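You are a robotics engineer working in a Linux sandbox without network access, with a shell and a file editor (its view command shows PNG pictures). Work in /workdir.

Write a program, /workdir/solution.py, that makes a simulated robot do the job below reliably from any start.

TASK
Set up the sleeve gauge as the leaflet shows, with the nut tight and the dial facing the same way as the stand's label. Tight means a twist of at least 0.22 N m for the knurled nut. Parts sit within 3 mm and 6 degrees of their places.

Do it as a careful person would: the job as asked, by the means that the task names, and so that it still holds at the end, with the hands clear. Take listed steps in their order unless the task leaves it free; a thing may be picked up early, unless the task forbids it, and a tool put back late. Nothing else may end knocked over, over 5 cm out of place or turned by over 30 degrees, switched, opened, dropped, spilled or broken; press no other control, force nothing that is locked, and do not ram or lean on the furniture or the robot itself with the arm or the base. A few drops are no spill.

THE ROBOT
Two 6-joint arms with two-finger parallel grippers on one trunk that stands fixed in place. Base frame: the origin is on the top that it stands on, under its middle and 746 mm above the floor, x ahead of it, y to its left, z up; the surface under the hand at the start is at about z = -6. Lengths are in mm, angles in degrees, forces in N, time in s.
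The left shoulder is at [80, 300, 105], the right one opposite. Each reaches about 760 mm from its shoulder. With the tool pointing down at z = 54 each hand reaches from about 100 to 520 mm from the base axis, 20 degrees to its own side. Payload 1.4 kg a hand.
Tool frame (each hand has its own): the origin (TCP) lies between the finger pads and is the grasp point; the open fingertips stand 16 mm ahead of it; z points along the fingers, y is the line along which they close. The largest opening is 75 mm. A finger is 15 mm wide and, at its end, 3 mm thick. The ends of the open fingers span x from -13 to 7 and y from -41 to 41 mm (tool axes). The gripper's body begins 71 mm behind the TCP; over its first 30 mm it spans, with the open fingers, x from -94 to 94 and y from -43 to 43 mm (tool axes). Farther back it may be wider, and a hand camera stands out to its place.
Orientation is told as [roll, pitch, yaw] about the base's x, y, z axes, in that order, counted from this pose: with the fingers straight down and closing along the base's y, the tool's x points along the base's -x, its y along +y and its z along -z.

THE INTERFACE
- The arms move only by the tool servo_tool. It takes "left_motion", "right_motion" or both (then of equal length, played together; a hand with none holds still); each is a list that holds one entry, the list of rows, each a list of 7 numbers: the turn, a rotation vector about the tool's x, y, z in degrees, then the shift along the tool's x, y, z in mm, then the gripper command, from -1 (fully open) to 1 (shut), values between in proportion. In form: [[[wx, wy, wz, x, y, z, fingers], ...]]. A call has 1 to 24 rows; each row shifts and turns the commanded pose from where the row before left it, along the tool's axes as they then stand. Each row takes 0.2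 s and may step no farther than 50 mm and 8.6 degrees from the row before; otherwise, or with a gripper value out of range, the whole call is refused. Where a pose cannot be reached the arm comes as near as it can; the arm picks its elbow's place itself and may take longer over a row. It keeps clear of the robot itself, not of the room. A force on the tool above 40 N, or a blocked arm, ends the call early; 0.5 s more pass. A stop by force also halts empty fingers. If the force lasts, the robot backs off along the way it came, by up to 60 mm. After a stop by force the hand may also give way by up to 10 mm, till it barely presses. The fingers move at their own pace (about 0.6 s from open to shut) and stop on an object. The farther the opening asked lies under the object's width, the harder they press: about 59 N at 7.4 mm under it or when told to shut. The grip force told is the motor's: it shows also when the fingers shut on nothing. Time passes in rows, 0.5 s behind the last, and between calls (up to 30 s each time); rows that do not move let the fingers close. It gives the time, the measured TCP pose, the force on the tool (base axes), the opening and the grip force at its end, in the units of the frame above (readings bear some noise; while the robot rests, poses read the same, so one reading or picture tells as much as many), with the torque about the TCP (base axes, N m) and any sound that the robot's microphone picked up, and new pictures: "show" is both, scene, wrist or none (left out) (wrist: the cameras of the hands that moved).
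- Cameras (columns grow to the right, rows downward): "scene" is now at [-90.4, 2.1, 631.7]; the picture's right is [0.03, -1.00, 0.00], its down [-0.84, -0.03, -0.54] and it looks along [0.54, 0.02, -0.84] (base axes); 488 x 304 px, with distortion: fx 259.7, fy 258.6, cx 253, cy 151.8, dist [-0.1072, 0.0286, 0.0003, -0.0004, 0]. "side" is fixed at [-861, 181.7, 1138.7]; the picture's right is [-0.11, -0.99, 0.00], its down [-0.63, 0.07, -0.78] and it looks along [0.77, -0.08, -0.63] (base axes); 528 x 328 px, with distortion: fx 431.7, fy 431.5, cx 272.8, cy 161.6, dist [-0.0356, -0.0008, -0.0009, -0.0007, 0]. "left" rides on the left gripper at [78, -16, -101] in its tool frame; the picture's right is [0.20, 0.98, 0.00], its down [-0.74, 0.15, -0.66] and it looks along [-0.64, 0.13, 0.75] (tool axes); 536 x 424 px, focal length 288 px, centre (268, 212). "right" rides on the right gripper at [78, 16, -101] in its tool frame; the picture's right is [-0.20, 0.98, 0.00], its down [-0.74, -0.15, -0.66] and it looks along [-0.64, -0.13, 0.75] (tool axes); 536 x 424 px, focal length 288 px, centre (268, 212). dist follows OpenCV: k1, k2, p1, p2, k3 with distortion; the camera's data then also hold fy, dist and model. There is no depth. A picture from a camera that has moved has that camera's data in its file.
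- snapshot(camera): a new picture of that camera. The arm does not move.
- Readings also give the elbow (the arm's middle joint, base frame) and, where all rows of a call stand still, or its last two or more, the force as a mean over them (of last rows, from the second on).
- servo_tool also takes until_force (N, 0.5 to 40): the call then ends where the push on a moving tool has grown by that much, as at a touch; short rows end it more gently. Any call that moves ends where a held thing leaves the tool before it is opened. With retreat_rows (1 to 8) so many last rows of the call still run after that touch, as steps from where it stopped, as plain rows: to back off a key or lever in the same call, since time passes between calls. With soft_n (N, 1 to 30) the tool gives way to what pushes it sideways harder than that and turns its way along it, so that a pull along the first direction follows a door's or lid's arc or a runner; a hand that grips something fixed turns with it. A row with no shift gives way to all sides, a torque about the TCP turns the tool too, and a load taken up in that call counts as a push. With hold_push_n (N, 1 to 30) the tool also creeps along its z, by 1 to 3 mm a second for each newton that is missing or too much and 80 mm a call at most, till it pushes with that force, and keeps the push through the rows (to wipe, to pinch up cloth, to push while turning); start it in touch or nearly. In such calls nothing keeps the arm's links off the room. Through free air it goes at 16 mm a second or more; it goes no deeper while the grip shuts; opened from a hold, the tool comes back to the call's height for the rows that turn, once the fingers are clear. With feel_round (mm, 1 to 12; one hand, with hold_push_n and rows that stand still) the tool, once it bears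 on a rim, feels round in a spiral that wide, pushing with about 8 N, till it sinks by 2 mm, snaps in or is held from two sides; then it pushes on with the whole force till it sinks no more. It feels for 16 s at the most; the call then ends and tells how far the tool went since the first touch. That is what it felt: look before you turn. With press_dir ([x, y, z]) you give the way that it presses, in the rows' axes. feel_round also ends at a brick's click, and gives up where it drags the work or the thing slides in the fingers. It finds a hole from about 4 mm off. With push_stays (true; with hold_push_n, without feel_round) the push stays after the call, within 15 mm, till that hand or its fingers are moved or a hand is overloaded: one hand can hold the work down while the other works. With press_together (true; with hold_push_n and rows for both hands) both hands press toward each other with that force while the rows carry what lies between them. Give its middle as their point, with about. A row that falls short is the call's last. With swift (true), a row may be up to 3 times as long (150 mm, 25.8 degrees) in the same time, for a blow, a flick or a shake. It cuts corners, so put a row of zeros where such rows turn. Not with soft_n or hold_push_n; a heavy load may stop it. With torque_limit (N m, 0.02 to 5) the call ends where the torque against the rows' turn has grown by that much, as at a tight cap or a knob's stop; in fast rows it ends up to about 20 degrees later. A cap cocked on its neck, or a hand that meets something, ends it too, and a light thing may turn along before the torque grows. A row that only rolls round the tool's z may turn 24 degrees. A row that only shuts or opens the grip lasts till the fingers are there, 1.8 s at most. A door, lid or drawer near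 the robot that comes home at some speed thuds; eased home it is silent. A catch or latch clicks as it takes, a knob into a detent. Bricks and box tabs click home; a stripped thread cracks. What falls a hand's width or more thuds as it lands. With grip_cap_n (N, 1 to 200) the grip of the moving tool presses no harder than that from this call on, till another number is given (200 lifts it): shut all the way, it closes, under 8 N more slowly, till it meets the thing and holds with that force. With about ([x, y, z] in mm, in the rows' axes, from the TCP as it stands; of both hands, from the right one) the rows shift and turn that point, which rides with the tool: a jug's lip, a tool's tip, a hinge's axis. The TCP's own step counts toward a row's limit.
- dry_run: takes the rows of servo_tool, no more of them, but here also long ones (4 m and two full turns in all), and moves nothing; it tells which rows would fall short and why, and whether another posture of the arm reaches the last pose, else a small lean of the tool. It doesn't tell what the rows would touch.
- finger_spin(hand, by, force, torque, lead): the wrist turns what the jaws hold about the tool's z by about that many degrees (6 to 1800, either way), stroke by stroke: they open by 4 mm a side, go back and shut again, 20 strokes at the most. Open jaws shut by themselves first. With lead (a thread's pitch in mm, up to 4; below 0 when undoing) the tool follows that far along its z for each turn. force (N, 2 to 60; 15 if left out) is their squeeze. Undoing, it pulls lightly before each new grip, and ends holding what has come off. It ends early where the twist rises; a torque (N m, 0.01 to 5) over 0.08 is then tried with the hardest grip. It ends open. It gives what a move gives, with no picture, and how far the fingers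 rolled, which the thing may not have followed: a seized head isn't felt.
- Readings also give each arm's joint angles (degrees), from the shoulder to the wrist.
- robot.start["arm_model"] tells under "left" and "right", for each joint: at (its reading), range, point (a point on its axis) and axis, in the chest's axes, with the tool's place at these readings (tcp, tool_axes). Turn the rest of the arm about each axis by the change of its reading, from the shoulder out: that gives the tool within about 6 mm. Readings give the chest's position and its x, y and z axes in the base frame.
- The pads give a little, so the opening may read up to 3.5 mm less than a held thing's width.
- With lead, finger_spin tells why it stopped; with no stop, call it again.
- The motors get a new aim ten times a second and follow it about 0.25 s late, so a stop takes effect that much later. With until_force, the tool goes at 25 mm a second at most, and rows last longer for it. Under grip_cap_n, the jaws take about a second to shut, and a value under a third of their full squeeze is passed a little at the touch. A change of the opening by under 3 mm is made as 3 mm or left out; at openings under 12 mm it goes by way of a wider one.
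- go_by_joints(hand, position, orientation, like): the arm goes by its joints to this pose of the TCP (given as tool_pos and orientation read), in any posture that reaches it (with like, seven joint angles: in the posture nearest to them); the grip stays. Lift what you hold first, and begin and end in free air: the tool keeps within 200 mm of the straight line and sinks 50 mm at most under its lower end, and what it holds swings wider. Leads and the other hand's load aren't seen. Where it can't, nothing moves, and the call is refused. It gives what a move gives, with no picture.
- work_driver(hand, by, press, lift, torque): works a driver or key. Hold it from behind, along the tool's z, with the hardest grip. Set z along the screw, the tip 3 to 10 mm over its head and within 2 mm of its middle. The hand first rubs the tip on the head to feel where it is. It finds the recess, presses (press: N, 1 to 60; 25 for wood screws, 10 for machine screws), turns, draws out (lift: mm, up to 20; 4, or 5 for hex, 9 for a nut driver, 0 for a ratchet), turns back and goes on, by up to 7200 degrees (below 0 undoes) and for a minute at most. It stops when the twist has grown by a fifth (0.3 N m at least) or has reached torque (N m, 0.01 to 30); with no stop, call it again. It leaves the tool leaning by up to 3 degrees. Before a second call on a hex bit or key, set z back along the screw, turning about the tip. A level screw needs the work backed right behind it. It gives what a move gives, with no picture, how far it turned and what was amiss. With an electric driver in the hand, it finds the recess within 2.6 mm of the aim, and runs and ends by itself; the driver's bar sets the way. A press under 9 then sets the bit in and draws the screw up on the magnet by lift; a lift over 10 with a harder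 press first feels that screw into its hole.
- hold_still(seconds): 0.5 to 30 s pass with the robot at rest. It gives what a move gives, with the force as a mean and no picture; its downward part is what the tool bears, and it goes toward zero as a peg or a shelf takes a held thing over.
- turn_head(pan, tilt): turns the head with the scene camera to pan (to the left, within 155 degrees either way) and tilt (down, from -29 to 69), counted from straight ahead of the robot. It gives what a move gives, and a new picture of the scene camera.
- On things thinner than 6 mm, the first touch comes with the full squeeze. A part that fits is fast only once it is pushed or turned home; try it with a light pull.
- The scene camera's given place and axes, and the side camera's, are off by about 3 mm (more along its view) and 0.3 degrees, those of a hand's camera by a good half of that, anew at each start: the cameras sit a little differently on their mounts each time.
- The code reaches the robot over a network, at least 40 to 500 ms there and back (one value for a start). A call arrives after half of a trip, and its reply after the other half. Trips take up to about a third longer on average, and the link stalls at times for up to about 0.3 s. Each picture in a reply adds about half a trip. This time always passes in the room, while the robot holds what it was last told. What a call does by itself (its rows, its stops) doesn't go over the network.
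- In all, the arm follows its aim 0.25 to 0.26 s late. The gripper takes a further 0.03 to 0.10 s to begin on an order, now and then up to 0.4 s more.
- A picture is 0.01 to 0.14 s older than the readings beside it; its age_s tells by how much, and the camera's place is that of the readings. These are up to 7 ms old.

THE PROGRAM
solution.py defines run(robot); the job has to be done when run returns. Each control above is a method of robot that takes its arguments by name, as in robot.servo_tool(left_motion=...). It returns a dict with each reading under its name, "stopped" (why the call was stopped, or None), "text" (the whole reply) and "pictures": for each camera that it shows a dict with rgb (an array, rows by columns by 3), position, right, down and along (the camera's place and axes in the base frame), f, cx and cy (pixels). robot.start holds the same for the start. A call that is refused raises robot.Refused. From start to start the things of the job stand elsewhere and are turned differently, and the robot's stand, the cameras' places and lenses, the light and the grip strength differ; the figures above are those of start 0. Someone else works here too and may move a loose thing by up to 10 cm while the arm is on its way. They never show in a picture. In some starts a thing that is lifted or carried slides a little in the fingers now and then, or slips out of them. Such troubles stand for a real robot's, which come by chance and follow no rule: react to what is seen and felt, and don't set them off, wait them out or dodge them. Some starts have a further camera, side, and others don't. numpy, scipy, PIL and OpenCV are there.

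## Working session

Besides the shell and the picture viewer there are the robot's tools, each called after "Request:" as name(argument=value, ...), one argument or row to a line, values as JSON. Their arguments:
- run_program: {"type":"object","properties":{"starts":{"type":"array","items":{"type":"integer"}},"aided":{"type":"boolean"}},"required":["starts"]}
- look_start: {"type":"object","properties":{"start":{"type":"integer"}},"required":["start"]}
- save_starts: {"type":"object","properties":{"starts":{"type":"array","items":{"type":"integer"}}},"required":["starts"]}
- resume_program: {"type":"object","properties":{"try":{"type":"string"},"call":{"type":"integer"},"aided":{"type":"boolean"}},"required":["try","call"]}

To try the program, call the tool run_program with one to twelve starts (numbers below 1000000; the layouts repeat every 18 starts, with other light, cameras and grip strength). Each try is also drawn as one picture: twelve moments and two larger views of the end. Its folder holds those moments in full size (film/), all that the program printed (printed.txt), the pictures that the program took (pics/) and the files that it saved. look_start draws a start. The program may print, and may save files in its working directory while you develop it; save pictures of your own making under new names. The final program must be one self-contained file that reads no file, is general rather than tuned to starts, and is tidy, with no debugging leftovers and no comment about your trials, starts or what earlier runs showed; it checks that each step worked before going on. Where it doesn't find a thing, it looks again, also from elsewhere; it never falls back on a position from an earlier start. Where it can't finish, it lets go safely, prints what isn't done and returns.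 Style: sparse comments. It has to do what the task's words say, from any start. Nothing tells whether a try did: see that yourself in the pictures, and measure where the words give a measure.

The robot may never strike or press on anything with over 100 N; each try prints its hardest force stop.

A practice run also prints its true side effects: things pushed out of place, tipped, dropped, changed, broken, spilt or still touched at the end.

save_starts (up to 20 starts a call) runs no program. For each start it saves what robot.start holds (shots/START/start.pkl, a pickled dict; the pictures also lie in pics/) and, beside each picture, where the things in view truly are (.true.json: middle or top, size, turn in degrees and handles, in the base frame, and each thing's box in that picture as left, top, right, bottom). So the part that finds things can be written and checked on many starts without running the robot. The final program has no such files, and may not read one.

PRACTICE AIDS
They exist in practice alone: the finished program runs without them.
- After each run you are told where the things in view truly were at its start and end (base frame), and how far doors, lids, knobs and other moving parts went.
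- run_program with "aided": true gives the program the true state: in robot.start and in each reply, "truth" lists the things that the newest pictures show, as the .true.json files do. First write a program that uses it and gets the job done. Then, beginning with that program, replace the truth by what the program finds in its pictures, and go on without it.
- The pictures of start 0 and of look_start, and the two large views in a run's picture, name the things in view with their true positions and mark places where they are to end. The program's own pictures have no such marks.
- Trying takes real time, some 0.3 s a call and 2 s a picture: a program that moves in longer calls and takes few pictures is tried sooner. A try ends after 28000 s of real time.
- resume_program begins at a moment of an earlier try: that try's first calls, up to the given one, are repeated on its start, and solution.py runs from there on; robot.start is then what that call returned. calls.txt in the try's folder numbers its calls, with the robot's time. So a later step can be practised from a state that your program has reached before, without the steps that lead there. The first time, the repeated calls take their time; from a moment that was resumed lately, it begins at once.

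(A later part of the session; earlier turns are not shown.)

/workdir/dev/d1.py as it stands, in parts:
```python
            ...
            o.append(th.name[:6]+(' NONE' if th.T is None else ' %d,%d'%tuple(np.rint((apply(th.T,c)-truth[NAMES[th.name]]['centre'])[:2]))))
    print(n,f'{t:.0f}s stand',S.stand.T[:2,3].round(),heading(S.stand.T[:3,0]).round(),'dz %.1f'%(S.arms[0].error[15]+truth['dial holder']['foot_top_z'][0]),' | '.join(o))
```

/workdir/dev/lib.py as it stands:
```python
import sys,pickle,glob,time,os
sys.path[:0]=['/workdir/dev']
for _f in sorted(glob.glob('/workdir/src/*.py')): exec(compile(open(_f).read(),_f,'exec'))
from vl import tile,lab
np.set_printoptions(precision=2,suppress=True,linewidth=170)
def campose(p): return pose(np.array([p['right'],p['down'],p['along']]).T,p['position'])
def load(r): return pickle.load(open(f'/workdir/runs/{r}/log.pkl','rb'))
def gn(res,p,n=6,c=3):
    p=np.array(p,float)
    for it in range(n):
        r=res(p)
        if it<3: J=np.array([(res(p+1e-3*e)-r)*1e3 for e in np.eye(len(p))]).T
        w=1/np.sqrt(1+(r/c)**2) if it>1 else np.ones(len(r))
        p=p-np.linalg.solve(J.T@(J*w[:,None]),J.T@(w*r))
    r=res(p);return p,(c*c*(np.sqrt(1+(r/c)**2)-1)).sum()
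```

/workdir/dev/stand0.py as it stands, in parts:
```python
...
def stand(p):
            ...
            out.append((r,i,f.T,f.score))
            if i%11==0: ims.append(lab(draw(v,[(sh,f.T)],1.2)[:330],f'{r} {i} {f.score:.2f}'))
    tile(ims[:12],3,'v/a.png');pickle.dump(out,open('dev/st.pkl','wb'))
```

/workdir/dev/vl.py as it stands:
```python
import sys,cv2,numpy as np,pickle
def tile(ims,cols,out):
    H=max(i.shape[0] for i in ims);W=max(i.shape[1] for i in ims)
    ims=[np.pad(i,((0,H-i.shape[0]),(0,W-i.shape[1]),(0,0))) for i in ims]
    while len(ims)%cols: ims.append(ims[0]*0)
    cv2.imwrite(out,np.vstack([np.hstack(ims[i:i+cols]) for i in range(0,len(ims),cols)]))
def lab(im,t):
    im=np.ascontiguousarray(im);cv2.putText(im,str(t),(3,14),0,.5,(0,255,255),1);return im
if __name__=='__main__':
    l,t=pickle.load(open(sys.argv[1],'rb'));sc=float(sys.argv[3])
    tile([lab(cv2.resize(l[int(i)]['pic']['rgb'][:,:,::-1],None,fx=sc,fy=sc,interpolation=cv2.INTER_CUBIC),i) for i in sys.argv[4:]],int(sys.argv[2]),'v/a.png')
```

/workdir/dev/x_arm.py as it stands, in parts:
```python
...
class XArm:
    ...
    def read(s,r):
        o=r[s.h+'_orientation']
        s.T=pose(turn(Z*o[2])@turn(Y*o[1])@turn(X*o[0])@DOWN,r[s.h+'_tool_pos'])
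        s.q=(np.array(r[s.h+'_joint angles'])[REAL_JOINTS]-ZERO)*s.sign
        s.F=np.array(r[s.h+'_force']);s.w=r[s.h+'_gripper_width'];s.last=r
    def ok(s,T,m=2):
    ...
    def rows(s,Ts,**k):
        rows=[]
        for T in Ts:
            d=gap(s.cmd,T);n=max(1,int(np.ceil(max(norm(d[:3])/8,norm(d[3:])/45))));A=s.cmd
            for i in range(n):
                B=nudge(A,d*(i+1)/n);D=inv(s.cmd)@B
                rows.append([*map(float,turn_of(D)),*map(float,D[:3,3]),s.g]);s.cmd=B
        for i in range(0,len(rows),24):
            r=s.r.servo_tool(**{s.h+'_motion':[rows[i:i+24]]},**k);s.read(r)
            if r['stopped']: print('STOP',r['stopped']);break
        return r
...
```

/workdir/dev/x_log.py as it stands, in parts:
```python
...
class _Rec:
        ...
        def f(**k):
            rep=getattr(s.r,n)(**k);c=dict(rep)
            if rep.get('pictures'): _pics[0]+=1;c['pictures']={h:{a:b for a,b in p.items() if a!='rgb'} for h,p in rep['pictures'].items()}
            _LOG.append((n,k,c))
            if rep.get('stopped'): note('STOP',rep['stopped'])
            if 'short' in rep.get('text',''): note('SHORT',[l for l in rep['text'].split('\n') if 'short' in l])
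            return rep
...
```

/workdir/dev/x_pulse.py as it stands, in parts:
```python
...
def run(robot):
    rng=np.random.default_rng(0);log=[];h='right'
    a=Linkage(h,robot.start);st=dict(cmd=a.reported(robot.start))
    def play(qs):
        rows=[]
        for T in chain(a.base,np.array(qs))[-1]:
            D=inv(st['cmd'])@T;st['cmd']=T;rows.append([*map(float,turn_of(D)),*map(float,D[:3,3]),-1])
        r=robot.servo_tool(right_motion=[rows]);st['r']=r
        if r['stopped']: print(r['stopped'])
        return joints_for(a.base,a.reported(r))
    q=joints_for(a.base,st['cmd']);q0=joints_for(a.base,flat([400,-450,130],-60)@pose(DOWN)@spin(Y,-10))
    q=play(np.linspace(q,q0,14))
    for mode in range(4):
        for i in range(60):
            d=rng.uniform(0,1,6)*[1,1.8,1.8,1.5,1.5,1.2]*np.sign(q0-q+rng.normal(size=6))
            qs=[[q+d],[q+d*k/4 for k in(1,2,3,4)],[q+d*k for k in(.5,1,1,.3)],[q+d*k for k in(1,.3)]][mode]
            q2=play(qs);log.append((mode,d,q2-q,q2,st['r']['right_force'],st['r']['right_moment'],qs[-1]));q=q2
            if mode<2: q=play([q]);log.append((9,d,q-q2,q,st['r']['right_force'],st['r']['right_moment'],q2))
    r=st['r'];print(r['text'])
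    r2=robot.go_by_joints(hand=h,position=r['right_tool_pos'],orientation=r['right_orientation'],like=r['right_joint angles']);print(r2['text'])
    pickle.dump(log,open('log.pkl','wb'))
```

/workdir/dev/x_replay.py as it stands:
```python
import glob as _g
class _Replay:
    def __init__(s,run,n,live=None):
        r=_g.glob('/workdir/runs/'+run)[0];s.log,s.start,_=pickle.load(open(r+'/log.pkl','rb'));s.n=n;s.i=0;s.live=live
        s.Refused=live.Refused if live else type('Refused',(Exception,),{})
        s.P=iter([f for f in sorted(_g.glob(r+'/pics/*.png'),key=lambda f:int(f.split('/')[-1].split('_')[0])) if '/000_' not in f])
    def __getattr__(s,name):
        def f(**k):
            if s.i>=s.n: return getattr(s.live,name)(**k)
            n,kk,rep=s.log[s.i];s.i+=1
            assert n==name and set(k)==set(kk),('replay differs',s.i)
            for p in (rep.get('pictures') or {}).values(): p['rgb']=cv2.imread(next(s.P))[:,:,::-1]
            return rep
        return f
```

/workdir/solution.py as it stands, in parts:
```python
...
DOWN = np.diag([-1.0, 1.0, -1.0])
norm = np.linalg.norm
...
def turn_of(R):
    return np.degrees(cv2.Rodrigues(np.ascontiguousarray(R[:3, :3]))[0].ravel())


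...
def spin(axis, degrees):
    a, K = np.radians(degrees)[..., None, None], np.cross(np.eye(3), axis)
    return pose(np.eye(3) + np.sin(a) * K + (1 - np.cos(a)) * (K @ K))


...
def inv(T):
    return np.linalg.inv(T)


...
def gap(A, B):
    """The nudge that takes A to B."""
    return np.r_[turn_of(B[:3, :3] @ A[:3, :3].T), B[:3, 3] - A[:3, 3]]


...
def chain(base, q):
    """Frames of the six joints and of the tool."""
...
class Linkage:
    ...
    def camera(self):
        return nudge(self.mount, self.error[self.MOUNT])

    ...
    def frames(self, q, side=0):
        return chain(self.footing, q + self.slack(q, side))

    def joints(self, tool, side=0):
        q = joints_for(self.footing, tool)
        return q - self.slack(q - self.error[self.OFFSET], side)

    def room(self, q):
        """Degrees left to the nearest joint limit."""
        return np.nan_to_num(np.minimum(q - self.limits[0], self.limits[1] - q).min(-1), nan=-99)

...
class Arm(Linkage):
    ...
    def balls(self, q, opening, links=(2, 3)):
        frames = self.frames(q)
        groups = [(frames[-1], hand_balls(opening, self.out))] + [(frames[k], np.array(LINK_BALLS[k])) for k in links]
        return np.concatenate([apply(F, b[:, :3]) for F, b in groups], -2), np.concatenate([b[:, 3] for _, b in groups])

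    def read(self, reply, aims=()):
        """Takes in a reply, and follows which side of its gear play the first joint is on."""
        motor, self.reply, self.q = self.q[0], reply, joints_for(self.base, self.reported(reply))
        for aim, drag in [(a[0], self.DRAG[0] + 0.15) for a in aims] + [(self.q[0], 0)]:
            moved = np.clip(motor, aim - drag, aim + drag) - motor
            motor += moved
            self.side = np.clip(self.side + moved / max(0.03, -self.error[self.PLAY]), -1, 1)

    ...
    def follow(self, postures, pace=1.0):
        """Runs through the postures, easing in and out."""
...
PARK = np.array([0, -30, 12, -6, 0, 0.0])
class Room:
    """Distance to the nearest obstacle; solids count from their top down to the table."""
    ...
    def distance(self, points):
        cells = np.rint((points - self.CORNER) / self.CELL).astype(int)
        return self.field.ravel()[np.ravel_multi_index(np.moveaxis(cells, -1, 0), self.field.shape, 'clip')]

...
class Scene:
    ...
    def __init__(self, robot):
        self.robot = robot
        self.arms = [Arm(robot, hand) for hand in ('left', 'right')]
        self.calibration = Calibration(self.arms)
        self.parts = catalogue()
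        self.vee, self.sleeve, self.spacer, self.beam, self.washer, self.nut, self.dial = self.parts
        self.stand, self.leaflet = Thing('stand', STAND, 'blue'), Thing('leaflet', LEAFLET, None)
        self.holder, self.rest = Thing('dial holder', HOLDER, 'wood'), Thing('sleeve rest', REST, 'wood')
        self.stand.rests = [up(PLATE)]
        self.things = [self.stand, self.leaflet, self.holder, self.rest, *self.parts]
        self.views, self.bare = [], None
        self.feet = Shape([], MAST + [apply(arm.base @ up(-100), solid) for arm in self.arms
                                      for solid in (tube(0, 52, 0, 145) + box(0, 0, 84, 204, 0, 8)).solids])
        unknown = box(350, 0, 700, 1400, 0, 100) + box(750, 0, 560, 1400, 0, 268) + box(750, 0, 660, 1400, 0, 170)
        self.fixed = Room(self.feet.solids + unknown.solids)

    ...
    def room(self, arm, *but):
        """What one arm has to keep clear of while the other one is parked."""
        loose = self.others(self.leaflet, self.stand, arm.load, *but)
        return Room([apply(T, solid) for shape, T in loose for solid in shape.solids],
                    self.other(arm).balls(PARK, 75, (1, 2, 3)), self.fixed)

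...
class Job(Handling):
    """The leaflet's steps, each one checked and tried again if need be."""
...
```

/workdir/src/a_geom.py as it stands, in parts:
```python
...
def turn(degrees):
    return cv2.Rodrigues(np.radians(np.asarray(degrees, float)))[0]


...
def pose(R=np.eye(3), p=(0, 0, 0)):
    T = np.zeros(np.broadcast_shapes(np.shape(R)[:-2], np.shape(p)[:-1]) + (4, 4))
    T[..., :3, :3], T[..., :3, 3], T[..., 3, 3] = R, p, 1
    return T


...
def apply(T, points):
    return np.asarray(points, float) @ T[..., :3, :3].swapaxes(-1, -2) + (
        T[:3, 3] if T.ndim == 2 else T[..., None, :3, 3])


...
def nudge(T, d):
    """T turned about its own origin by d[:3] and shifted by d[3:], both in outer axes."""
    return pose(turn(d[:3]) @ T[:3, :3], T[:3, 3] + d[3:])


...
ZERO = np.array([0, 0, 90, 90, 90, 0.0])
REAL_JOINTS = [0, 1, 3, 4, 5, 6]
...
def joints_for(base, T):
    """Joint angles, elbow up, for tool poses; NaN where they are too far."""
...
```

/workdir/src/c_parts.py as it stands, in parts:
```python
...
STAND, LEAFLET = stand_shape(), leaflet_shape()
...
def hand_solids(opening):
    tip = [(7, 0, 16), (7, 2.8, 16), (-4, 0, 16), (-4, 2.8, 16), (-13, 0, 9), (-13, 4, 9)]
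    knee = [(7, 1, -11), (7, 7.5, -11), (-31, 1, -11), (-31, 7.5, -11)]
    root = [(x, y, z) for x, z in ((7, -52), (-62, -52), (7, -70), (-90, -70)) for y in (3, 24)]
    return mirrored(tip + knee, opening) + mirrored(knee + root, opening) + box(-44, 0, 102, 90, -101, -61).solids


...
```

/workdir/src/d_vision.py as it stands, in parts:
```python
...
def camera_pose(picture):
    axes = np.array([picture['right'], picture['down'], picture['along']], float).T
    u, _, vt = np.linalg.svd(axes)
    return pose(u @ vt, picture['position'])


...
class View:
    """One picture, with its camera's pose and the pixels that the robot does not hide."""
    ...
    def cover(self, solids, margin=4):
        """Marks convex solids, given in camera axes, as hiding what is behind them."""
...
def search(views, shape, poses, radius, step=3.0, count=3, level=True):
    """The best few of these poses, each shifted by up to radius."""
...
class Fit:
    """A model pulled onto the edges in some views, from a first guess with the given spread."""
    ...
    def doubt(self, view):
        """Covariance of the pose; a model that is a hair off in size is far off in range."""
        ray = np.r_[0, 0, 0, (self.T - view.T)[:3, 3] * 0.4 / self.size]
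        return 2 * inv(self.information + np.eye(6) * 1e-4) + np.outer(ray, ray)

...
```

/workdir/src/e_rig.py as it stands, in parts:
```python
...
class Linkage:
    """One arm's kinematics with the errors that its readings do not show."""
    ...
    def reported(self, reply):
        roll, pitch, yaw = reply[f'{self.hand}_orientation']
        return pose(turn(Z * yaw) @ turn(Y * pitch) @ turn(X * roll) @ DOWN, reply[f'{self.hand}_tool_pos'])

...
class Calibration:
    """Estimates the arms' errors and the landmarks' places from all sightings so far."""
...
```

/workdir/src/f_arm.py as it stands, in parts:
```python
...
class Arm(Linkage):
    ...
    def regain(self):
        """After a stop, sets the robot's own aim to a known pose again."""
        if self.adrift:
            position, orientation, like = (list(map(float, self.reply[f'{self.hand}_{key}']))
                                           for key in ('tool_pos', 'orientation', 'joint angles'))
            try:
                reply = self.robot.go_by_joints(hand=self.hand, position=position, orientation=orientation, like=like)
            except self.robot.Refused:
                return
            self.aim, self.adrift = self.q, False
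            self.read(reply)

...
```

```bash
cd /workdir && for s in 3 8 13 14; do echo "-- $s"; grep SHORT runs/018_start$s/notes.txt | head -3 | cut -c1-330; done; grep -h STOP runs/018*/notes.txt | cut -c1-330; grep -h SHORT runs/018*/notes.txt | sed 's/^[^ ]* //; s/[0-9.-]\+/N/g' | tr ';' '\n' | sort | uniq -c | sort -rn | head -12 | cut -c1-220
```

```text
-- 3
[299/67] SHORT ['right hand out of reach, approached as far as the arm can: row 8 (row 8: the arm would meet the other arm; short by 2.0 mm and 6.0 degrees)']
[314/69] SHORT ['right hand out of reach, approached as far as the arm can: row 13 (row 13: joint 4 at its end (1 is at the shoulder); short by 11.0 mm and 3.0 degrees)']
[437/83] SHORT ['right hand out of reach, approached as far as the arm can: row 6 (row 6: joint 6 at its end (1 is at the shoulder); short by 5.0 mm and 3.0 degrees)']
-- 8
[58/23] SHORT ["left hand out of reach, approached as far as the arm can: row 4 (row 4: the arm would meet the robot's body; short by 4.0 mm and 0.0 degrees)"]
[61/24] SHORT ["left hand out of reach, approached as far as the arm can: row 2 (row 2: the arm would meet the robot's body; short by 4.0 mm and 0.0 degrees)"]
[101/29] SHORT ['left hand out of reach, approached as far as the arm can: row 2 (row 2: joint 4 at its end (1 is at the shoulder); short by 5.0 mm and 0.0 degrees)']
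-- 13
[179/46] SHORT ["right hand out of reach, approached as far as the arm can: row 16 (row 16: the arm would meet the robot's body; short by 3.0 mm and 0.0 degrees)"]
[181/47] SHORT ["right hand out of reach, approached as far as the arm can: row 1 (row 1: the arm would meet the robot's body; short by 4.0 mm and 0.0 degrees)"]
[184/48] SHORT ["right hand out of reach, approached as far as the arm can: row 2 (row 2: the arm would meet the robot's body; short by 3.0 mm and 0.0 degrees)"]
-- 14
[487/73] SHORT ["left hand out of reach, approached as far as the arm can: row 2 (row 2: the arm would meet the robot's body; short by 13.0 mm and 1.0 degrees)"]
[489/74] SHORT ["left hand out of reach, approached as far as the arm can: row 5 (row 5: the arm would meet the robot's body; short by 6.0 mm and 0.0 degrees)"]
[490/74] SHORT ["left hand out of reach, approached as far as the arm can: row 2 (row 2: the arm would meet the robot's body; short by 3.0 mm and 0.0 degrees)"]
[479/79] STOP stopped in row 7 (left hand): the held thing left the tool; the commanded pose is now the measured one
[691/104] STOP stopped in row 4 (left hand): the held thing left the tool; the commanded pose is now the measured one
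[584/87] STOP stopped in row 21 (right hand): the arm was blocked (hand on something outside); the commanded pose is now the measured one
[129/33] STOP stopped in row 16 (left hand): the force on the tool passed its limit at 40 N (the readings are from after the stop); the commanded pose is now the measured one
     85  short by N mm and N degrees)']
     61 SHORT ['right hand out of reach, approached as far as the arm can: row N (row N: joint N at its end (N is at the shoulder)
     59  short by N mm and N degrees)"]
     37 SHORT ["right hand out of reach, approached as far as the arm can: row N (row N: the arm would meet the robot's body
     22 SHORT ["left hand out of reach, approached as far as the arm can: row N (row N: the arm would meet the robot's body
      9 SHORT ['left hand out of reach, approached as far as the arm can: row N (row N: joint N at its end (N is at the shoulder)
      7 SHORT ['right hand out of reach, approached as far as the arm can: row N (row N: joint N, N at its end (N is at the shoulder)
      4 SHORT ['left hand out of reach, approached as far as the arm can: row N (row N: joint N, N at its end (N is at the shoulder)
      2 SHORT ['right hand out of reach, approached as far as the arm can: row N (row N: the arm would meet the other arm
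      2 SHORT ['left hand out of reach, approached as far as the arm can: row N (row N: the arm would meet the other arm
```

```bash
cd /workdir && export OMP_NUM_THREADS=1 && cat > dev/lag.py <<'E'
"lag.py run from to [step]"
from lib import *
log,start,_=load(sys.argv[1]);A={h:Linkage(h,start) for h in('left','right')};C={h:A[h].reported(start) for h in A}
a,b=int(sys.argv[2]),int(sys.argv[3]);st=int(sys.argv[4]) if len(sys.argv)>4 else 1
for i,(n,k,r) in enumerate(log,1):
    if n=='dry_run': continue
    h=k.get('hand') or ('left' if 'left_motion' in k else 'right')
    if n=='servo_tool':
        for row in k[h+'_motion'][0]: C[h]=C[h]@pose(turn(row[:3]),row[3:6])
    if n=='go_by_joints' or r['stopped']: C[h]=A[h].reported(r)
    if a<=i<=b and (i-a)%st==0:
        q=joints_for(A[h].base,A[h].reported(r))
        print(i,h[0],'S' if 'short' in r['text'] else ' ',q.round().astype(int),(joints_for(A[h].base,C[h])-q).round(1),np.round(r[h+'_tool_pos']).astype(int),np.round(r[h+'_force']).astype(int),r[h+'_gripper_width'])
E
python dev/lag.py 018_start8 56 63; python dev/lag.py 018_start3 298 301;  python dev/lag.py 018_start13 178 186; python dev/lag.py 018_start14 485 490; grep -n "dry_run" -A12 /workdir/dev/x_arm.py | head -20; dev/n 018_start11 | sed -n 2,32p
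```

```text
56 l   [-79 -19  42 -17   4 -55] [-0.1  0.1  0.5 -0.6  0.3 -0.3] [131 178  82] [ 1 -2  1] 75.0
57 l   [-79 -19  42 -17   4 -55] [-0.2  0.1  0.5 -0.7  0.3 -0.2] [131 178  81] [ 0 -1  1] 75.0
58 l S [-80 -17  46 -23   4 -55] [-0.3  0.7  1.8 -2.3  0.4 -0.6] [132 176  58] [0 0 0] 60.0
59 l   [-80 -17  46 -23   4 -55] [-0.3  0.7  1.8 -2.3  0.4 -0.6] [132 176  58] [-1 -1  0] 60.0
60 l   [-80 -15  51 -29   4 -55] [-0.   0.9  1.6 -2.2 -0.1 -0.6] [131 176  34] [0 0 1] 60.0
61 l S [-80 -15  51 -29   4 -55] [ 0.8  1.5  2.5 -3.8 -0.1 -0.8] [130 177  32] [ 0 -1  1] 60.0
62 l   [-80 -15  51 -29   4 -55] [ 1.3  2.1  2.5 -3.8 -0.1 -1.1] [130 177  32] [0 0 1] 60.0
63 l   [-80 -15  51 -29   4 -55] [ 1.5  2.1  2.5 -3.8 -0.1 -1.3] [130 177  32] [ 0 -1  1] 60.0
298 r   [ 83  41 -30 -16  -5  52] [-0.1  1.4 -1.8  1.4 -0.6  0.8] [164 130  81] [ 0 -2  0] 75.0
299 r S [ 79  41 -32 -17  -3  21] [ -3.7   3.3  -4.7   0.    3.  -25.1] [166 126  81] [0 1 0] 75.0
300 r   [ 79  41 -32 -17  -3  21] [ -3.7   3.4  -4.8   0.1   3.  -25.1] [166 126  81] [-1 -1  0] 75.0
301 r   [ 81  39 -24 -21  -4  42] [ -2.6   4.2  -8.8   2.5   1.8 -25.2] [168 119  68] [ 0 -1  0] 52.1
178 l   [  0 -30  11  -6   0   0] [-0.2 -0.4  1.2  0.3  0.4  0.1] [224 299 234] [ 1 -1  0] 75.0
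179 r S [ 92 -27  45 -20  -3 -66] [ 1.6  0.4  1.2 -1.  -0.4 -1.2] [  24 -160   79] [1 0 0] 75.0
180 r   [ 92 -27  45 -20  -3 -66] [ 1.6  0.4  1.2 -1.  -0.4 -1.2] [  24 -160   79] [1 0 1] 75.0
181 r S [ 92 -27  45 -20  -3 -66] [ 2.1  2.4  7.1 -8.2 -0.9 -1.6] [  24 -159   79] [0 1 1] 52.0
182 r   [ 92 -27  45 -20  -3 -66] [ 2.1  2.4  7.1 -8.2 -0.9 -1.6] [  24 -159   79] [0 1 1] 52.0
183 r   [ 92 -26  50 -26  -3 -67] [ 1.8  3.4  6.6 -8.7 -0.8 -1.3] [  23 -160   55] [1 1 1] 52.0
184 r S [ 92 -26  51 -26  -3 -66] [ 2.8  3.5  7.6 -9.4 -1.2 -2. ] [  23 -161   52] [ 1 -1 -1] 52.0
185 r   [ 92 -26  51 -26  -3 -66] [ 2.7  3.8  7.5 -9.5 -1.1 -2.1] [  24 -161   52] [0 0 1] 52.0
186 r   [ 92 -26  51 -26  -3 -67] [ 2.5  3.6  7.6 -9.5 -0.6 -1.8] [  23 -161   52] [-1  1  1] 52.0
485 l   [-84  38 -28 -26   7  35] [-0.1  1.  -0.8 -0.6  0.2  0.1] [ 100 -164   83] [0 4 0] 74.9
486 l   [-85  38 -28 -26   7  35] [-0.   1.  -0.8 -0.5  0.3  0.1] [ 100 -164   84] [ 1  3 -1] 74.9
487 l S [-85  38 -27 -27   7  35] [-0.6  1.7  5.7 -6.8  0.6 -1. ] [ 100 -165   81] [ 1 -1  1] 69.8
488 l   [-85  38 -28 -27   7  35] [-0.6  1.6  5.9 -7.   0.6 -1. ] [ 100 -165   81] [ 1 -2  1] 69.8
489 l S [-85  39 -27 -27   7  35] [ -0.5   2.2   9.5 -11.7   0.5  -1.3] [  99 -163   78] [ 0 -2  1] 69.8
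490 l S [-85  39 -26 -27   7  35] [ -0.4   1.7  12.4 -13.8  -1.1  -2.1] [ 100 -162   74] [ 0 -2  1] 69.8
[39/17] sight stand 0.68 n803 [0.3 0 0 -1.5 2.7 6.7]
[39/17] sight stand 0.68 n818 [-0.2 0.1 0 -0.3 0.2 1.]
[39/17] sight stand 0.60 n882 [-0.2 0.1 -0.3 0.1 -0.6 0.7]
[48/20] sight stand 0.55 n737 [-0.5 -0.4 -0.6 -1.4 -2.9 3.9]
[48/20] sight stand 0.59 n876 [-0.6 0 0.7 8.4 4.5 2.2]
[48/20] sight stand 0.52 n844 [0.6 -0.8 0.2 -3.5 7.1 2.6]
[48/20] == vee block
[63/26] plan vee block left grasp 7 site 1 cost 4.6 pick 0.1 put 0.5
[66/27] sight vee block 0.53 n274 [0.3 0 0.5 -2.7 -0.9 0.5]
[68/28] sight vee block 0.52 n293 [-0.1 0.2 0.3 -2.9 -0.9 0.4]
[75/28] grasp miss [0.1 0.4 0.2 -0.8 0 -0.5] tilt 6.0
[76/28] width 43.9
[80/29] hold vee block 0.52 n231 [0.2 0.4 0 0.8 0.9 -2.3]
[80/29] sight stand 0.13 n625 [0 0.8 1.1 2 -3.5 -3.8]
[80/29] off [0.3 1.8 0.4 -1.7 3 -1.9]
[87/30] hold vee block 0.54 n232 [-0.1 0.1 -0.2 0.8 -0.1 -1.1]
[87/30] sight stand 0.13 n646 [0.2 0.8 1.2 1.6 -3.4 -2.6]
[87/30] off [0.9 1.3 0.1 0 0.2 2.4]
[98/30] lowered vee block 4.0 [-1.6 -0.7 4.] tilt 6.0
[98/30] BLOCKED
[100/31] hold vee block 0.50 n233 [-0.4 -0.3 0.1 0.3 0 -0.6]
[100/31] sight stand 0.14 n612 [0.1 0.9 1 0.4 -3.1 -3.4]
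[100/31] off [0.8 0.8 -0.3 -3.4 -0.2 -7.1]
[107/32] hold vee block 0.51 n230 [-0.1 0 -0.1 0.4 -0.1 -0.5]
[107/32] sight stand 0.16 n617 [0 -0.2 0.7 1.7 -0.7 0.2]
[107/32] off [0.8 0 0.1 -1.1 -0.2 -1.8]
[118/32] lowered vee block 4.4 [-0.1 -0.4 4.4] tilt 6.0
[118/32] BLOCKED
[120/33] hold vee block 0.49 n230 [-0.2 -0.1 0.1 0.3 0 -0.5]
[120/33] sight stand 0.14 n622 [0.2 1.1 1 0.8 -3.1 -3.1]
[120/33] off [1 1 -0.1 -4.9 0.6 -7.2]
```

```bash
cd /workdir && cat > dev/x_probe.py <<'E'
def trial(robot):
    s=Job(robot)
    for arm in s.arms: arm.follow([np.r_[arm.q[0], PARK[1:]], PARK])
    s.fixed=Room(s.feet.solids);arm=s.arms[0];room=s.room(arm);rng=np.random.default_rng(int(robot.start['left_tool_pos'][0]*10))
    n=40000
    az,tilt,roll=rng.uniform((0,0,0),(360,55,360),(n,3)).T
    T=spin(Z,az)@spin(Y,tilt)@spin(Z,roll)@pose(DOWN);T[:,:3,3]=rng.uniform((-40,-380,15),(330,450,130),(n,3))
    q=arm.joints(T);q=q[arm.room(q)>3]
    c,r=arm.balls(q,75);d=(room.distance(c)-r).min(1);q=q[d<30][:700];out=[]
    for k,g in enumerate(q):
        mid=g-np.eye(6)[1]*18 if k%2 else np.r_[g[0]*.6,(g[1:4]+PARK[1:4])/2,g[4:]]
        path=np.vstack([np.linspace(PARK,mid,9),np.linspace(mid,g,15)[1:]]);P=chain(arm.base,path)[-1];op=[75.,75.,30.][k%3]
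        rows=[[*map(float,turn_of(D)),*map(float,D[:3,3]),1-op/37.5] for D in inv(P[:-1])@P[1:]]
        rep=robot.r.dry_run(left_motion=[rows]);out.append((path,op,rep))
    pickle.dump(out,open('probe.pkl','wb'))
E
dev/b x_probe; cat > dev/rp.py <<'E'
"offline replay helper: job=replay(run,ncalls) runs the run's own solution.py"
import sys,glob,os
def replay(run,n,src=None,patch=''):
    r=glob.glob('/workdir/runs/'+run)[0];G={};os.makedirs('/tmp/rp%d'%os.getpid(),exist_ok=True);os.chdir('/tmp/rp%d'%os.getpid())
    code=open(src or r+'/solution.py').read().split('import glob as _g')[0]
    exec(compile(code+open('/workdir/dev/x_replay.py').read()+patch,'sol','exec'),G)
    class Done(BaseException): pass
    class Live:
        Refused=type('Refused',(Exception,),{})
        def __getattr__(s,k): raise Done
    init=G['Scene'].__init__
    def I(s,robot): G['job']=s;init(s,robot)
    G['Scene'].__init__=I
    R=G['_Replay'](run,n,Live());R.n=min(n,len(R.log));G['R']=R
    try: G['run'](R)
    except Done: pass
    G['notes']=open('notes.txt').read();os.chdir('/workdir');return G
E
cat > dev/c1.py <<'E'
from rp import *
G=replay(sys.argv[1],int(sys.argv[2]));globals().update(G)
tr={}
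for n,k,r in R.log[:40]:
    for t in r.get('truth') or []: tr[t['name']]=t
print('table',tr['dial holder']['foot_top_z'][0])
for a in job.arms: print(a.hand,a.base[:3,3],a.error.round(2).tolist(),a.expected[16:])
nm={t.mark:t.name for t in job.things}
for arm,q,side,lv,mark,local,w in job.calibration.sightings:
    m=gap(mark.T,arm.frames(q,side)[-1]@arm.camera@local)
    if nm.get(mark)=='stand' or m@w@m>30: print(arm.hand[0],nm.get(mark,'old')[:5],int(norm(local[:3,3])),m,int(m@w@m))
E
OMP_NUM_THREADS=1 python dev/c1.py 018_start11 70 | sed 's/  */ /g'
```

```text
table -9.0
left [ 59.9 299.9 105. ] [4.07, -0.09, 1.37, 7.21, -1.83, 0.59, 0.0, -0.05, -0.02, -0.89, 0.89, 0.0, -0.1, 0.61, 0.16, 7.84, -0.42, -0.16, -0.1, 0.53, -1.14, 2.29] [ 0.1 -0. -0.1 -0.6 -1.1 2.1]
right [ 59.9 -300.1 105. ] [2.64, -0.92, 0.47, -0.69, 0.48, -2.43, 0.0, 0.16, 0.2, 0.21, 0.7, -0.0, 0.01, 0.02, -0.55, 7.84, 0.14, -0.17, -0.05, -0.07, -1.21, -0.35] [-0. -0. -0. -0.1 -1.3 0.5]
l stand 399 [-0.3 0.5 0.5 7.5 0.3 -7.1] 121
l stand 471 [ 0.3 0.5 -0.3 -1.7 -1.7 -1.7] 50
l stand 355 [-0.7 0.3 -0. -1.5 -3.9 -2.3] 114
l stand 412 [ 0.3 -0.9 0.9 8.8 -1.7 -11.3] 106
r stand 527 [ 0.1 -0.1 -0. 1.1 1. -1.6] 1
r stand 557 [ 0. 0.2 -0.1 1. 1.2 -1.4] 2
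l gauge 366 [ 3.4 -1.2 -0.2 -2.5 -1.1 -0.3] 52
l gauge 373 [ 0.4 -1. -0.2 7. 1.3 -6.4] 58
l dial 387 [ 1. -1.5 0.2 -1. -2.1 -4.6] 60
l dial 410 [-0.2 -1.3 0.2 7.2 -1.9 -6.5] 42
l dial 439 [-0.1 0.2 -2.7 -3.3 -2.7 1.9] 104
l dial 475 [ 0.3 0.6 -1.7 2.2 2.5 0.6] 65
l old 445 [ 0. 0.4 -0. 5.8 1.2 -4.9] 91
l nut 439 [ 0.4 0.1 3.3 4.4 -0.3 -2.4] 37
r stand 274 [-0.2 0.1 0. -0.1 0.3 0.2] 2
r stand 274 [-0.2 0.1 0. -0.1 0.3 0.1] 1
r stand 245 [-0.3 0.1 -0.2 -0.2 0. 0.5] 3
l stand 226 [-0.5 0. -0.3 -1.6 -1.4 -0.3] 43
l stand 251 [-0.4 0.5 0.6 7.4 2.1 -0.8] 487
l stand 229 [ 0.5 -0.1 0.1 -1.2 2.8 0.9] 66
```

Request:
run_program(
  starts=[0,3],
)

```text
start 0: the program ran to its end; ended at 48 s after 702 calls; force stops 0; side effects: none; picture: runs/019_start0/film.png
truly, at the start (base frame, mm): vee block middle [450.0, 109.0, 9.0], turned 19.0 degrees; test sleeve middle [322.0, 353.0, 23.0], turned -45.0 degrees; brass spacer middle [315.0, 273.0, 22.0], turned -175.0 degrees; gauge arm middle [178.0, -161.0, 0.0], turned 176.0 degrees; thick washer middle [454.0, -256.0, 19.0], turned -74.0 degrees; dial gauge middle [592.0, -152.0, 3.0], turned 57.0 degrees; knurled nut middle [201.0, 28.0, 3.0], turned -16.0 degrees; sleeve rest middle [322.0, 353.0, 5.0], turned -45.0 degrees; dial holder middle [443.0, -218.0, 9.0], turned -74.0 degrees; leaflet middle [633.0, 154.0, 127.0], turned -75.0 degrees
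truly, at the end (base frame, mm): vee block middle [450.0, 109.0, 9.0], turned 19.0 degrees; test sleeve middle [322.0, 353.0, 23.0], turned -45.0 degrees; brass spacer middle [315.0, 273.0, 22.0], turned -175.0 degrees; gauge arm middle [178.0, -161.0, 0.0], turned 176.0 degrees; thick washer middle [454.0, -256.0, 19.0], turned -74.0 degrees; dial gauge middle [592.0, -152.0, 3.0], turned 57.0 degrees; knurled nut middle [201.0, 28.0, 3.0], turned -16.0 degrees; sleeve rest middle [322.0, 353.0, 5.0], turned -45.0 degrees; dial holder middle [443.0, -218.0, 9.0], turned -74.0 degrees

start 3: the program ran to its end; ended at 40 s after 702 calls; force stops 0; side effects: none; picture: runs/019_start3/film.png
truly, at the start (base frame, mm): vee block middle [533.0, 299.0, 8.0], turned -2.0 degrees; test sleeve middle [346.0, 218.0, 21.0], turned -136.0 degrees; brass spacer middle [467.0, -49.0, 20.0], turned 49.0 degrees; gauge arm middle [229.0, -332.0, -1.0], turned 17.0 degrees; thick washer middle [375.0, -241.0, 18.0], turned -108.0 degrees; dial gauge middle [427.0, 69.0, 2.0], turned -148.0 degrees; knurled nut middle [179.0, 127.0, 2.0], turned -15.0 degrees; sleeve rest middle [346.0, 218.0, 4.0], turned -136.0 degrees; dial holder middle [387.0, -203.0, 8.0], turned -108.0 degrees; leaflet middle [619.0, -142.0, 125.0], turned -109.0 degrees
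truly, at the end (base frame, mm): vee block middle [533.0, 299.0, 8.0], turned -2.0 degrees; test sleeve middle [346.0, 218.0, 21.0], turned -136.0 degrees; brass spacer middle [467.0, -49.0, 20.0], turned 49.0 degrees; gauge arm middle [229.0, -332.0, -1.0], turned 17.0 degrees; thick washer middle [375.0, -241.0, 18.0], turned -108.0 degrees; dial gauge middle [427.0, 69.0, 2.0], turned -148.0 degrees; knurled nut middle [179.0, 127.0, 2.0], turned -15.0 degrees; sleeve rest middle [346.0, 218.0, 4.0], turned -136.0 degrees; dial holder middle [387.0, -203.0, 8.0], turned -108.0 degrees; leaflet middle [619.0, -142.0, 125.0], turned -109.0 degrees
```

```bash
cd /workdir; python - <<'E'
import pickle
o=pickle.load(open('runs/019_start0/probe.pkl','rb'));print(len(o),sum('short by' in x[2]['text'] for x in o))
for x in o[:4]: print(str(x[2])[:600])
E
```

```text
700 241
{'stopped': None, 'text': 'every row is in reach', 'every row is in reach': '', 'pictures': {}}
{'stopped': None, 'text': "left hand would fall short: row 7, 8 (row 7: the arm would meet the robot's body; short by 17.0 mm and 2.0 degrees; no clear posture reaches the last pose from here)", 'left hand would fall short': "row 7, 8 (row 7: the arm would meet the robot's body; short by 17.0 mm and 2.0 degrees; no clear posture reaches the last pose from here)", 'pictures': {}}
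{'stopped': None, 'text': 'every row is in reach', 'every row is in reach': '', 'pictures': {}}
{'stopped': None, 'text': "left hand would fall short: row 20, 21, 22 (row 20: the arm would meet the robot's body; short by 7.0 mm and 2.0 degrees; no clear posture reaches the last pose from here; it does with the tool turned by [2.0, 15.0, -1.0] degrees about the base axes)", 'left hand would fall short': "row 20, 21, 22 (row 20: the arm would meet the robot's body; short by 7.0 mm and 2.0 degrees; no clear posture reaches the last pose from here; it does with the tool turned by [2.0, 15.0, -1.0] degrees about the base axes)", 'pictures': {}}
```

```bash
cd /workdir && export OMP_NUM_THREADS=1 && cat > dev/c2.py <<'E'
from rp import *
G=replay(sys.argv[1],int(sys.argv[2]));globals().update(G)
from scipy.optimize import least_squares
arm=job.arms[int(sys.argv[3])];S=[s for s in job.calibration.sightings if s[0] is arm];marks=list(dict.fromkeys(s[4] for s in S))
Q=np.array([s[1] for s in S]);SD=np.array([s[2] for s in S]);LV=np.array([s[3] for s in S]);LO=np.array([s[5] for s in S]);W=[np.linalg.cholesky((s[6]+s[6].T)/2).T for s in S]
for s in S:
    if s[4] is job.stand.mark: print(s[1].round(),s[2],s[3][3:5])
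base=dict(off=[1.5,1,1.5,2,2,2],sag=[.01,.05,.1,.3,.3,.1],play=[.1],lean=[.3,.3],h=[7],mount=[.15,.15,.15,.4,.3,.5],gain=[1e-4]*6,gplay=[1e-4]*6,tool=[1e-4]*6)
for name,ch in dict(base={},off=dict(off=[8]*6),tool=dict(tool=[3,3,3,5,5,5]),gain=dict(gain=[3]*6),gplay=dict(gplay=[2]*6),play=dict(play=[2]),sag=dict(sag=[2]*6)).items():
    sp={**base,**ch};ks=list(sp);ix=np.cumsum([0]+[len(sp[k]) for k in ks]);sig=np.concatenate([sp[k] for k in ks])
    def res(p):
        P={k:(p[:ix[-1]]*sig)[a:b] for k,a,b in zip(ks,ix,ix[1:])};M={m:nudge(m.T,Calibration.FREE@d) for m,d in zip(marks,p[ix[-1]:].reshape(-1,3))}
        q=Q+P['off']+P['sag']*LV+P['gain']*Q/100+P['gplay']*np.tanh(LV*10);q[:,0]+=SD*P['play']
        C=chain(nudge(arm.base,np.r_[P['lean'],0,0,0,P['h']+4]),q)[-1]@nudge(np.eye(4),P['tool'])@nudge(arm.mount,arm.expected[16:]+P['mount'])@LO
        return np.r_[p[:ix[-1]],np.concatenate([w@gap(c,M[s[4]]) for w,c,s in zip(W,C,S)])]
    r=least_squares(res,np.zeros(ix[-1]+3*len(marks)),loss='soft_l1',f_scale=2,max_nfev=15);p=r.x[:ix[-1]]*sig
    print(name,int(r.cost),p[:6],[p[a:b] for k,a,b in zip(ks,ix,ix[1:]) if k in ch])
E
python dev/c2.py 018_start11 70 0 | sed 's/  */ /g'
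```

```text
[ -63. -20. 20. -11. 45. -105.] -0.4682803782466607 [ 0.2 -0.5]
[-45. -5. -9. -7. -6. 70.] -0.38526327712175146 [0.5 0.1]
[ -35. -6. 6. -12. 31. -106.] 0.883233963622331 [ 0.3 -0.4]
[ 10. -20. 11. -10. -19. 55.] 0.9477162434851785 [0.5 0.2]
[-33. 20. -6. -26. 17. -87.] -1.0 [ 0.3 -0.2]
[-16. 29. -27. -11. 1. 113.] 0.5476492946893405 [ 0.2 -0. ]
[ 5. 22. 1. -34. -35. 35.] 0.5016838348179888 [0.3 0.4]
base 343 [ 1.6 0.6 0.5 7.5 -1.6 0.7] []
off 354 [ 4. 0.1 1.1 7.3 -1.6 0.5] [array([ 4. , 0.1, 1.1, 7.3, -1.6, 0.5])]
tool 335 [ 3. 0.7 0.5 7.6 -1.7 0.2] [array([-0.5, -0.3, -0.5, 2.4, 0.1, -1.4])]
gain 303 [ 3.4 1.9 -1.2 8.2 -1.7 0.6] [array([-1.1, -0.6, 1. , 0.1, -2. , -0.3])]
gplay 359 [ 3.9 0. 0.5 7.3 -1.6 0.6] [array([ 0. , 0. , 0.9, -0.5, -0. , -0. ])]
play 347 [ 3. 0.6 0.5 7.5 -1.6 0.7] [array([-0.1])]
sag 335 [ 1.7 0.9 -0.7 7.9 -1.6 0.7] [array([-0. , -0.1, 0.3, -1.2, 1.1, 0. ])]
```

```bash
cd /workdir && export OMP_NUM_THREADS=1 && cat > dev/c3.py <<'E'
from rp import *
G=replay(sys.argv[1],52);globals().update(G)
arm=job.arms[int(sys.argv[2])];h=arm.hand;R2=_Replay(sys.argv[1],10**6);out=[];last=None;dirs=np.zeros(6);prev=None;C=arm.reported(R2.start)
for n,k,_ in R2.log:
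    r=getattr(R2,n)(**k)
    if h+'_motion' not in k: continue
    q=joints_for(arm.base,arm.reported(r))
    if r['pictures'] and (last is None or abs(q-last).max()>4):
        last=q;v=View(r['pictures'][h]);v.cover([apply(inv(arm.camera),s) for s in hand_solids(r[h+'_gripper_width'])],3);v.T=arm.frames(q)[-1]@arm.camera
        g=search([v],STAND,job.stand.T@spin(Z,np.arange(-3,4,1.5)),24,2)[0][1];f=Fit([v],STAND,g,[3,3,3,9,9,9],reach=14)
        if f.score>.45 and f.count>250:
            out.append((q,inv(v.T)@f.T,inv(f.doubt(v)+Calibration.NOISE),np.sign(q-prev)))
            print(R2.i,q.round(),f'{f.score:.2f}',gap(job.stand.T,f.T),abs((np.array(r[h+'_joint angles'])[REAL_JOINTS]-ZERO)*arm.sign-q).max().round(1),gap(inv(arm.reported(r))@camera_pose(r['pictures'][h]),arm.mount).round())
    if not r['pictures']: prev=globals().get('cur',q);cur=q
pickle.dump((out,arm.base,arm.mount,arm.expected,job.stand.T),open('dev/c3.pkl','wb'))
E
python dev/c3.py 018_start11 0 | sed 's/  */ /g;s/\. / /g'
```

```text
4 [ 10 -20 11 -10 -19 55.] 0.46 [ 0.5 -1.3 1.1 7.7 -1.5 -10.2] 0.1 [ 0 0 -0 0 0 0.]
6 [-45 -5 -9 -7 -6 70.] 0.59 [ 0.3 0.4 -0.3 -2.1 -1.4 -1.4] 0.1 [-0 0 0 -0 0 -0.]
11 [ -63 -20 20 -11 45 -105.] 0.55 [-0.1 0.5 0.5 7.7 -0.2 -7.8] 0.1 [0 0 0 0 0 0.]
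13 [ -35 -6 6 -12 31 -106.] 0.56 [-0.5 0.2 0.1 -1.1 -3.5 -1.9] 0.1 [ 0 -0 0 0 0 0.]
15 [ -10 -0 1 -7 30 -111.] 0.59 [-0.2 0.5 0.1 -2.5 -2 1.9] 0.1 [ 0 -0 0 0 -0 0.]
43 [-33 20 -6 -26 17 -87.] 0.55 [-0.4 -0.1 -0.4 -0.9 -1.1 1.2] 0.2 [ 0 0 0 0 1 -0.]
46 [-16 29 -27 -11 1 113.] 0.59 [-0.4 0.4 0.7 6.2 2.9 1.3] 0.1 [-0 -0 0 0 -0 -0.]
48 [ 5 22 1 -34 -35 35.] 0.52 [ 0.6 -0.6 0.2 -2.6 4.6 2.6] 0.1 [0 0 0 0 0 0.]
53 [ 7 27 -8 -26 -0 -93.] 0.51 [-1 -0.8 0.7 5.8 0.7 3.1] 0.1 [ 0 -0 0 0 0 0.]
55 [ 4 10 -12 -14 14 -101.] 0.50 [-0.5 -0.7 -0.8 1.2 -2 3.7] 0.0 [ 0 -0 0 0 0 0.]
222 [-77 4 28 -43 6 42.] 0.57 [ 0.3 -0.1 0.2 -2.5 1.9 2.2] 0.0 [-0 0 0 0 0 0.]
275 [ -5 26 -10 -28 -3 -43.] 0.48 [ 0.3 -1.2 0.6 5.4 7.2 2.4] 0.1 [0 0 0 0 0 0.]
278 [ 5 31 -12 -26 -16 87.] 0.63 [ 0 -0.1 0.5 2.6 5.1 3.4] 0.2 [-0 -0 0 -0 -0 0.]
280 [ 3 25 -2 -36 -13 87.] 0.62 [ 0.1 -0.3 -0.1 -2.1 1.4 4 ] 0.1 [ 0 -0 0 0 0 0.]
283 [ -15 28 -14 -24 1 -103.] 0.53 [-0.3 -0.9 0.2 8.1 3.2 1.4] 0.1 [ 0 -0 0 0 0 0.]
286 [ -4 25 -16 -25 -7 27.] 0.49 [ 0.6 -0.4 0.5 4.8 7.3 0.9] 0.1 [0 0 0 0 0 0.]
288 [ 3 -0 2 -30 -17 89.] 0.56 [ 0.3 -0.1 -0.2 -3.7 -0.1 3.3] 0.1 [ 0 -0 0 0 0 -0.]
290 [ 30 18 -3 -20 -49 93.] 0.57 [ 0.7 -0.7 0 -5.1 0 3.3] 0.1 [ 0 -0 0 -0 0 0.]
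292 [ 28 21 11 -31 -31 79.] 0.52 [ 0.3 -0.9 -0 -10.1 -3.3 4.9] 0.1 [-0 -0 0 0 0 0.]
297 [ -0 14 10 -38 -9 -53.] 0.46 [ 0 -1.3 -0.1 -2.6 1.6 1.8] 0.1 [ 0 -0 0 0 0 0.]
```

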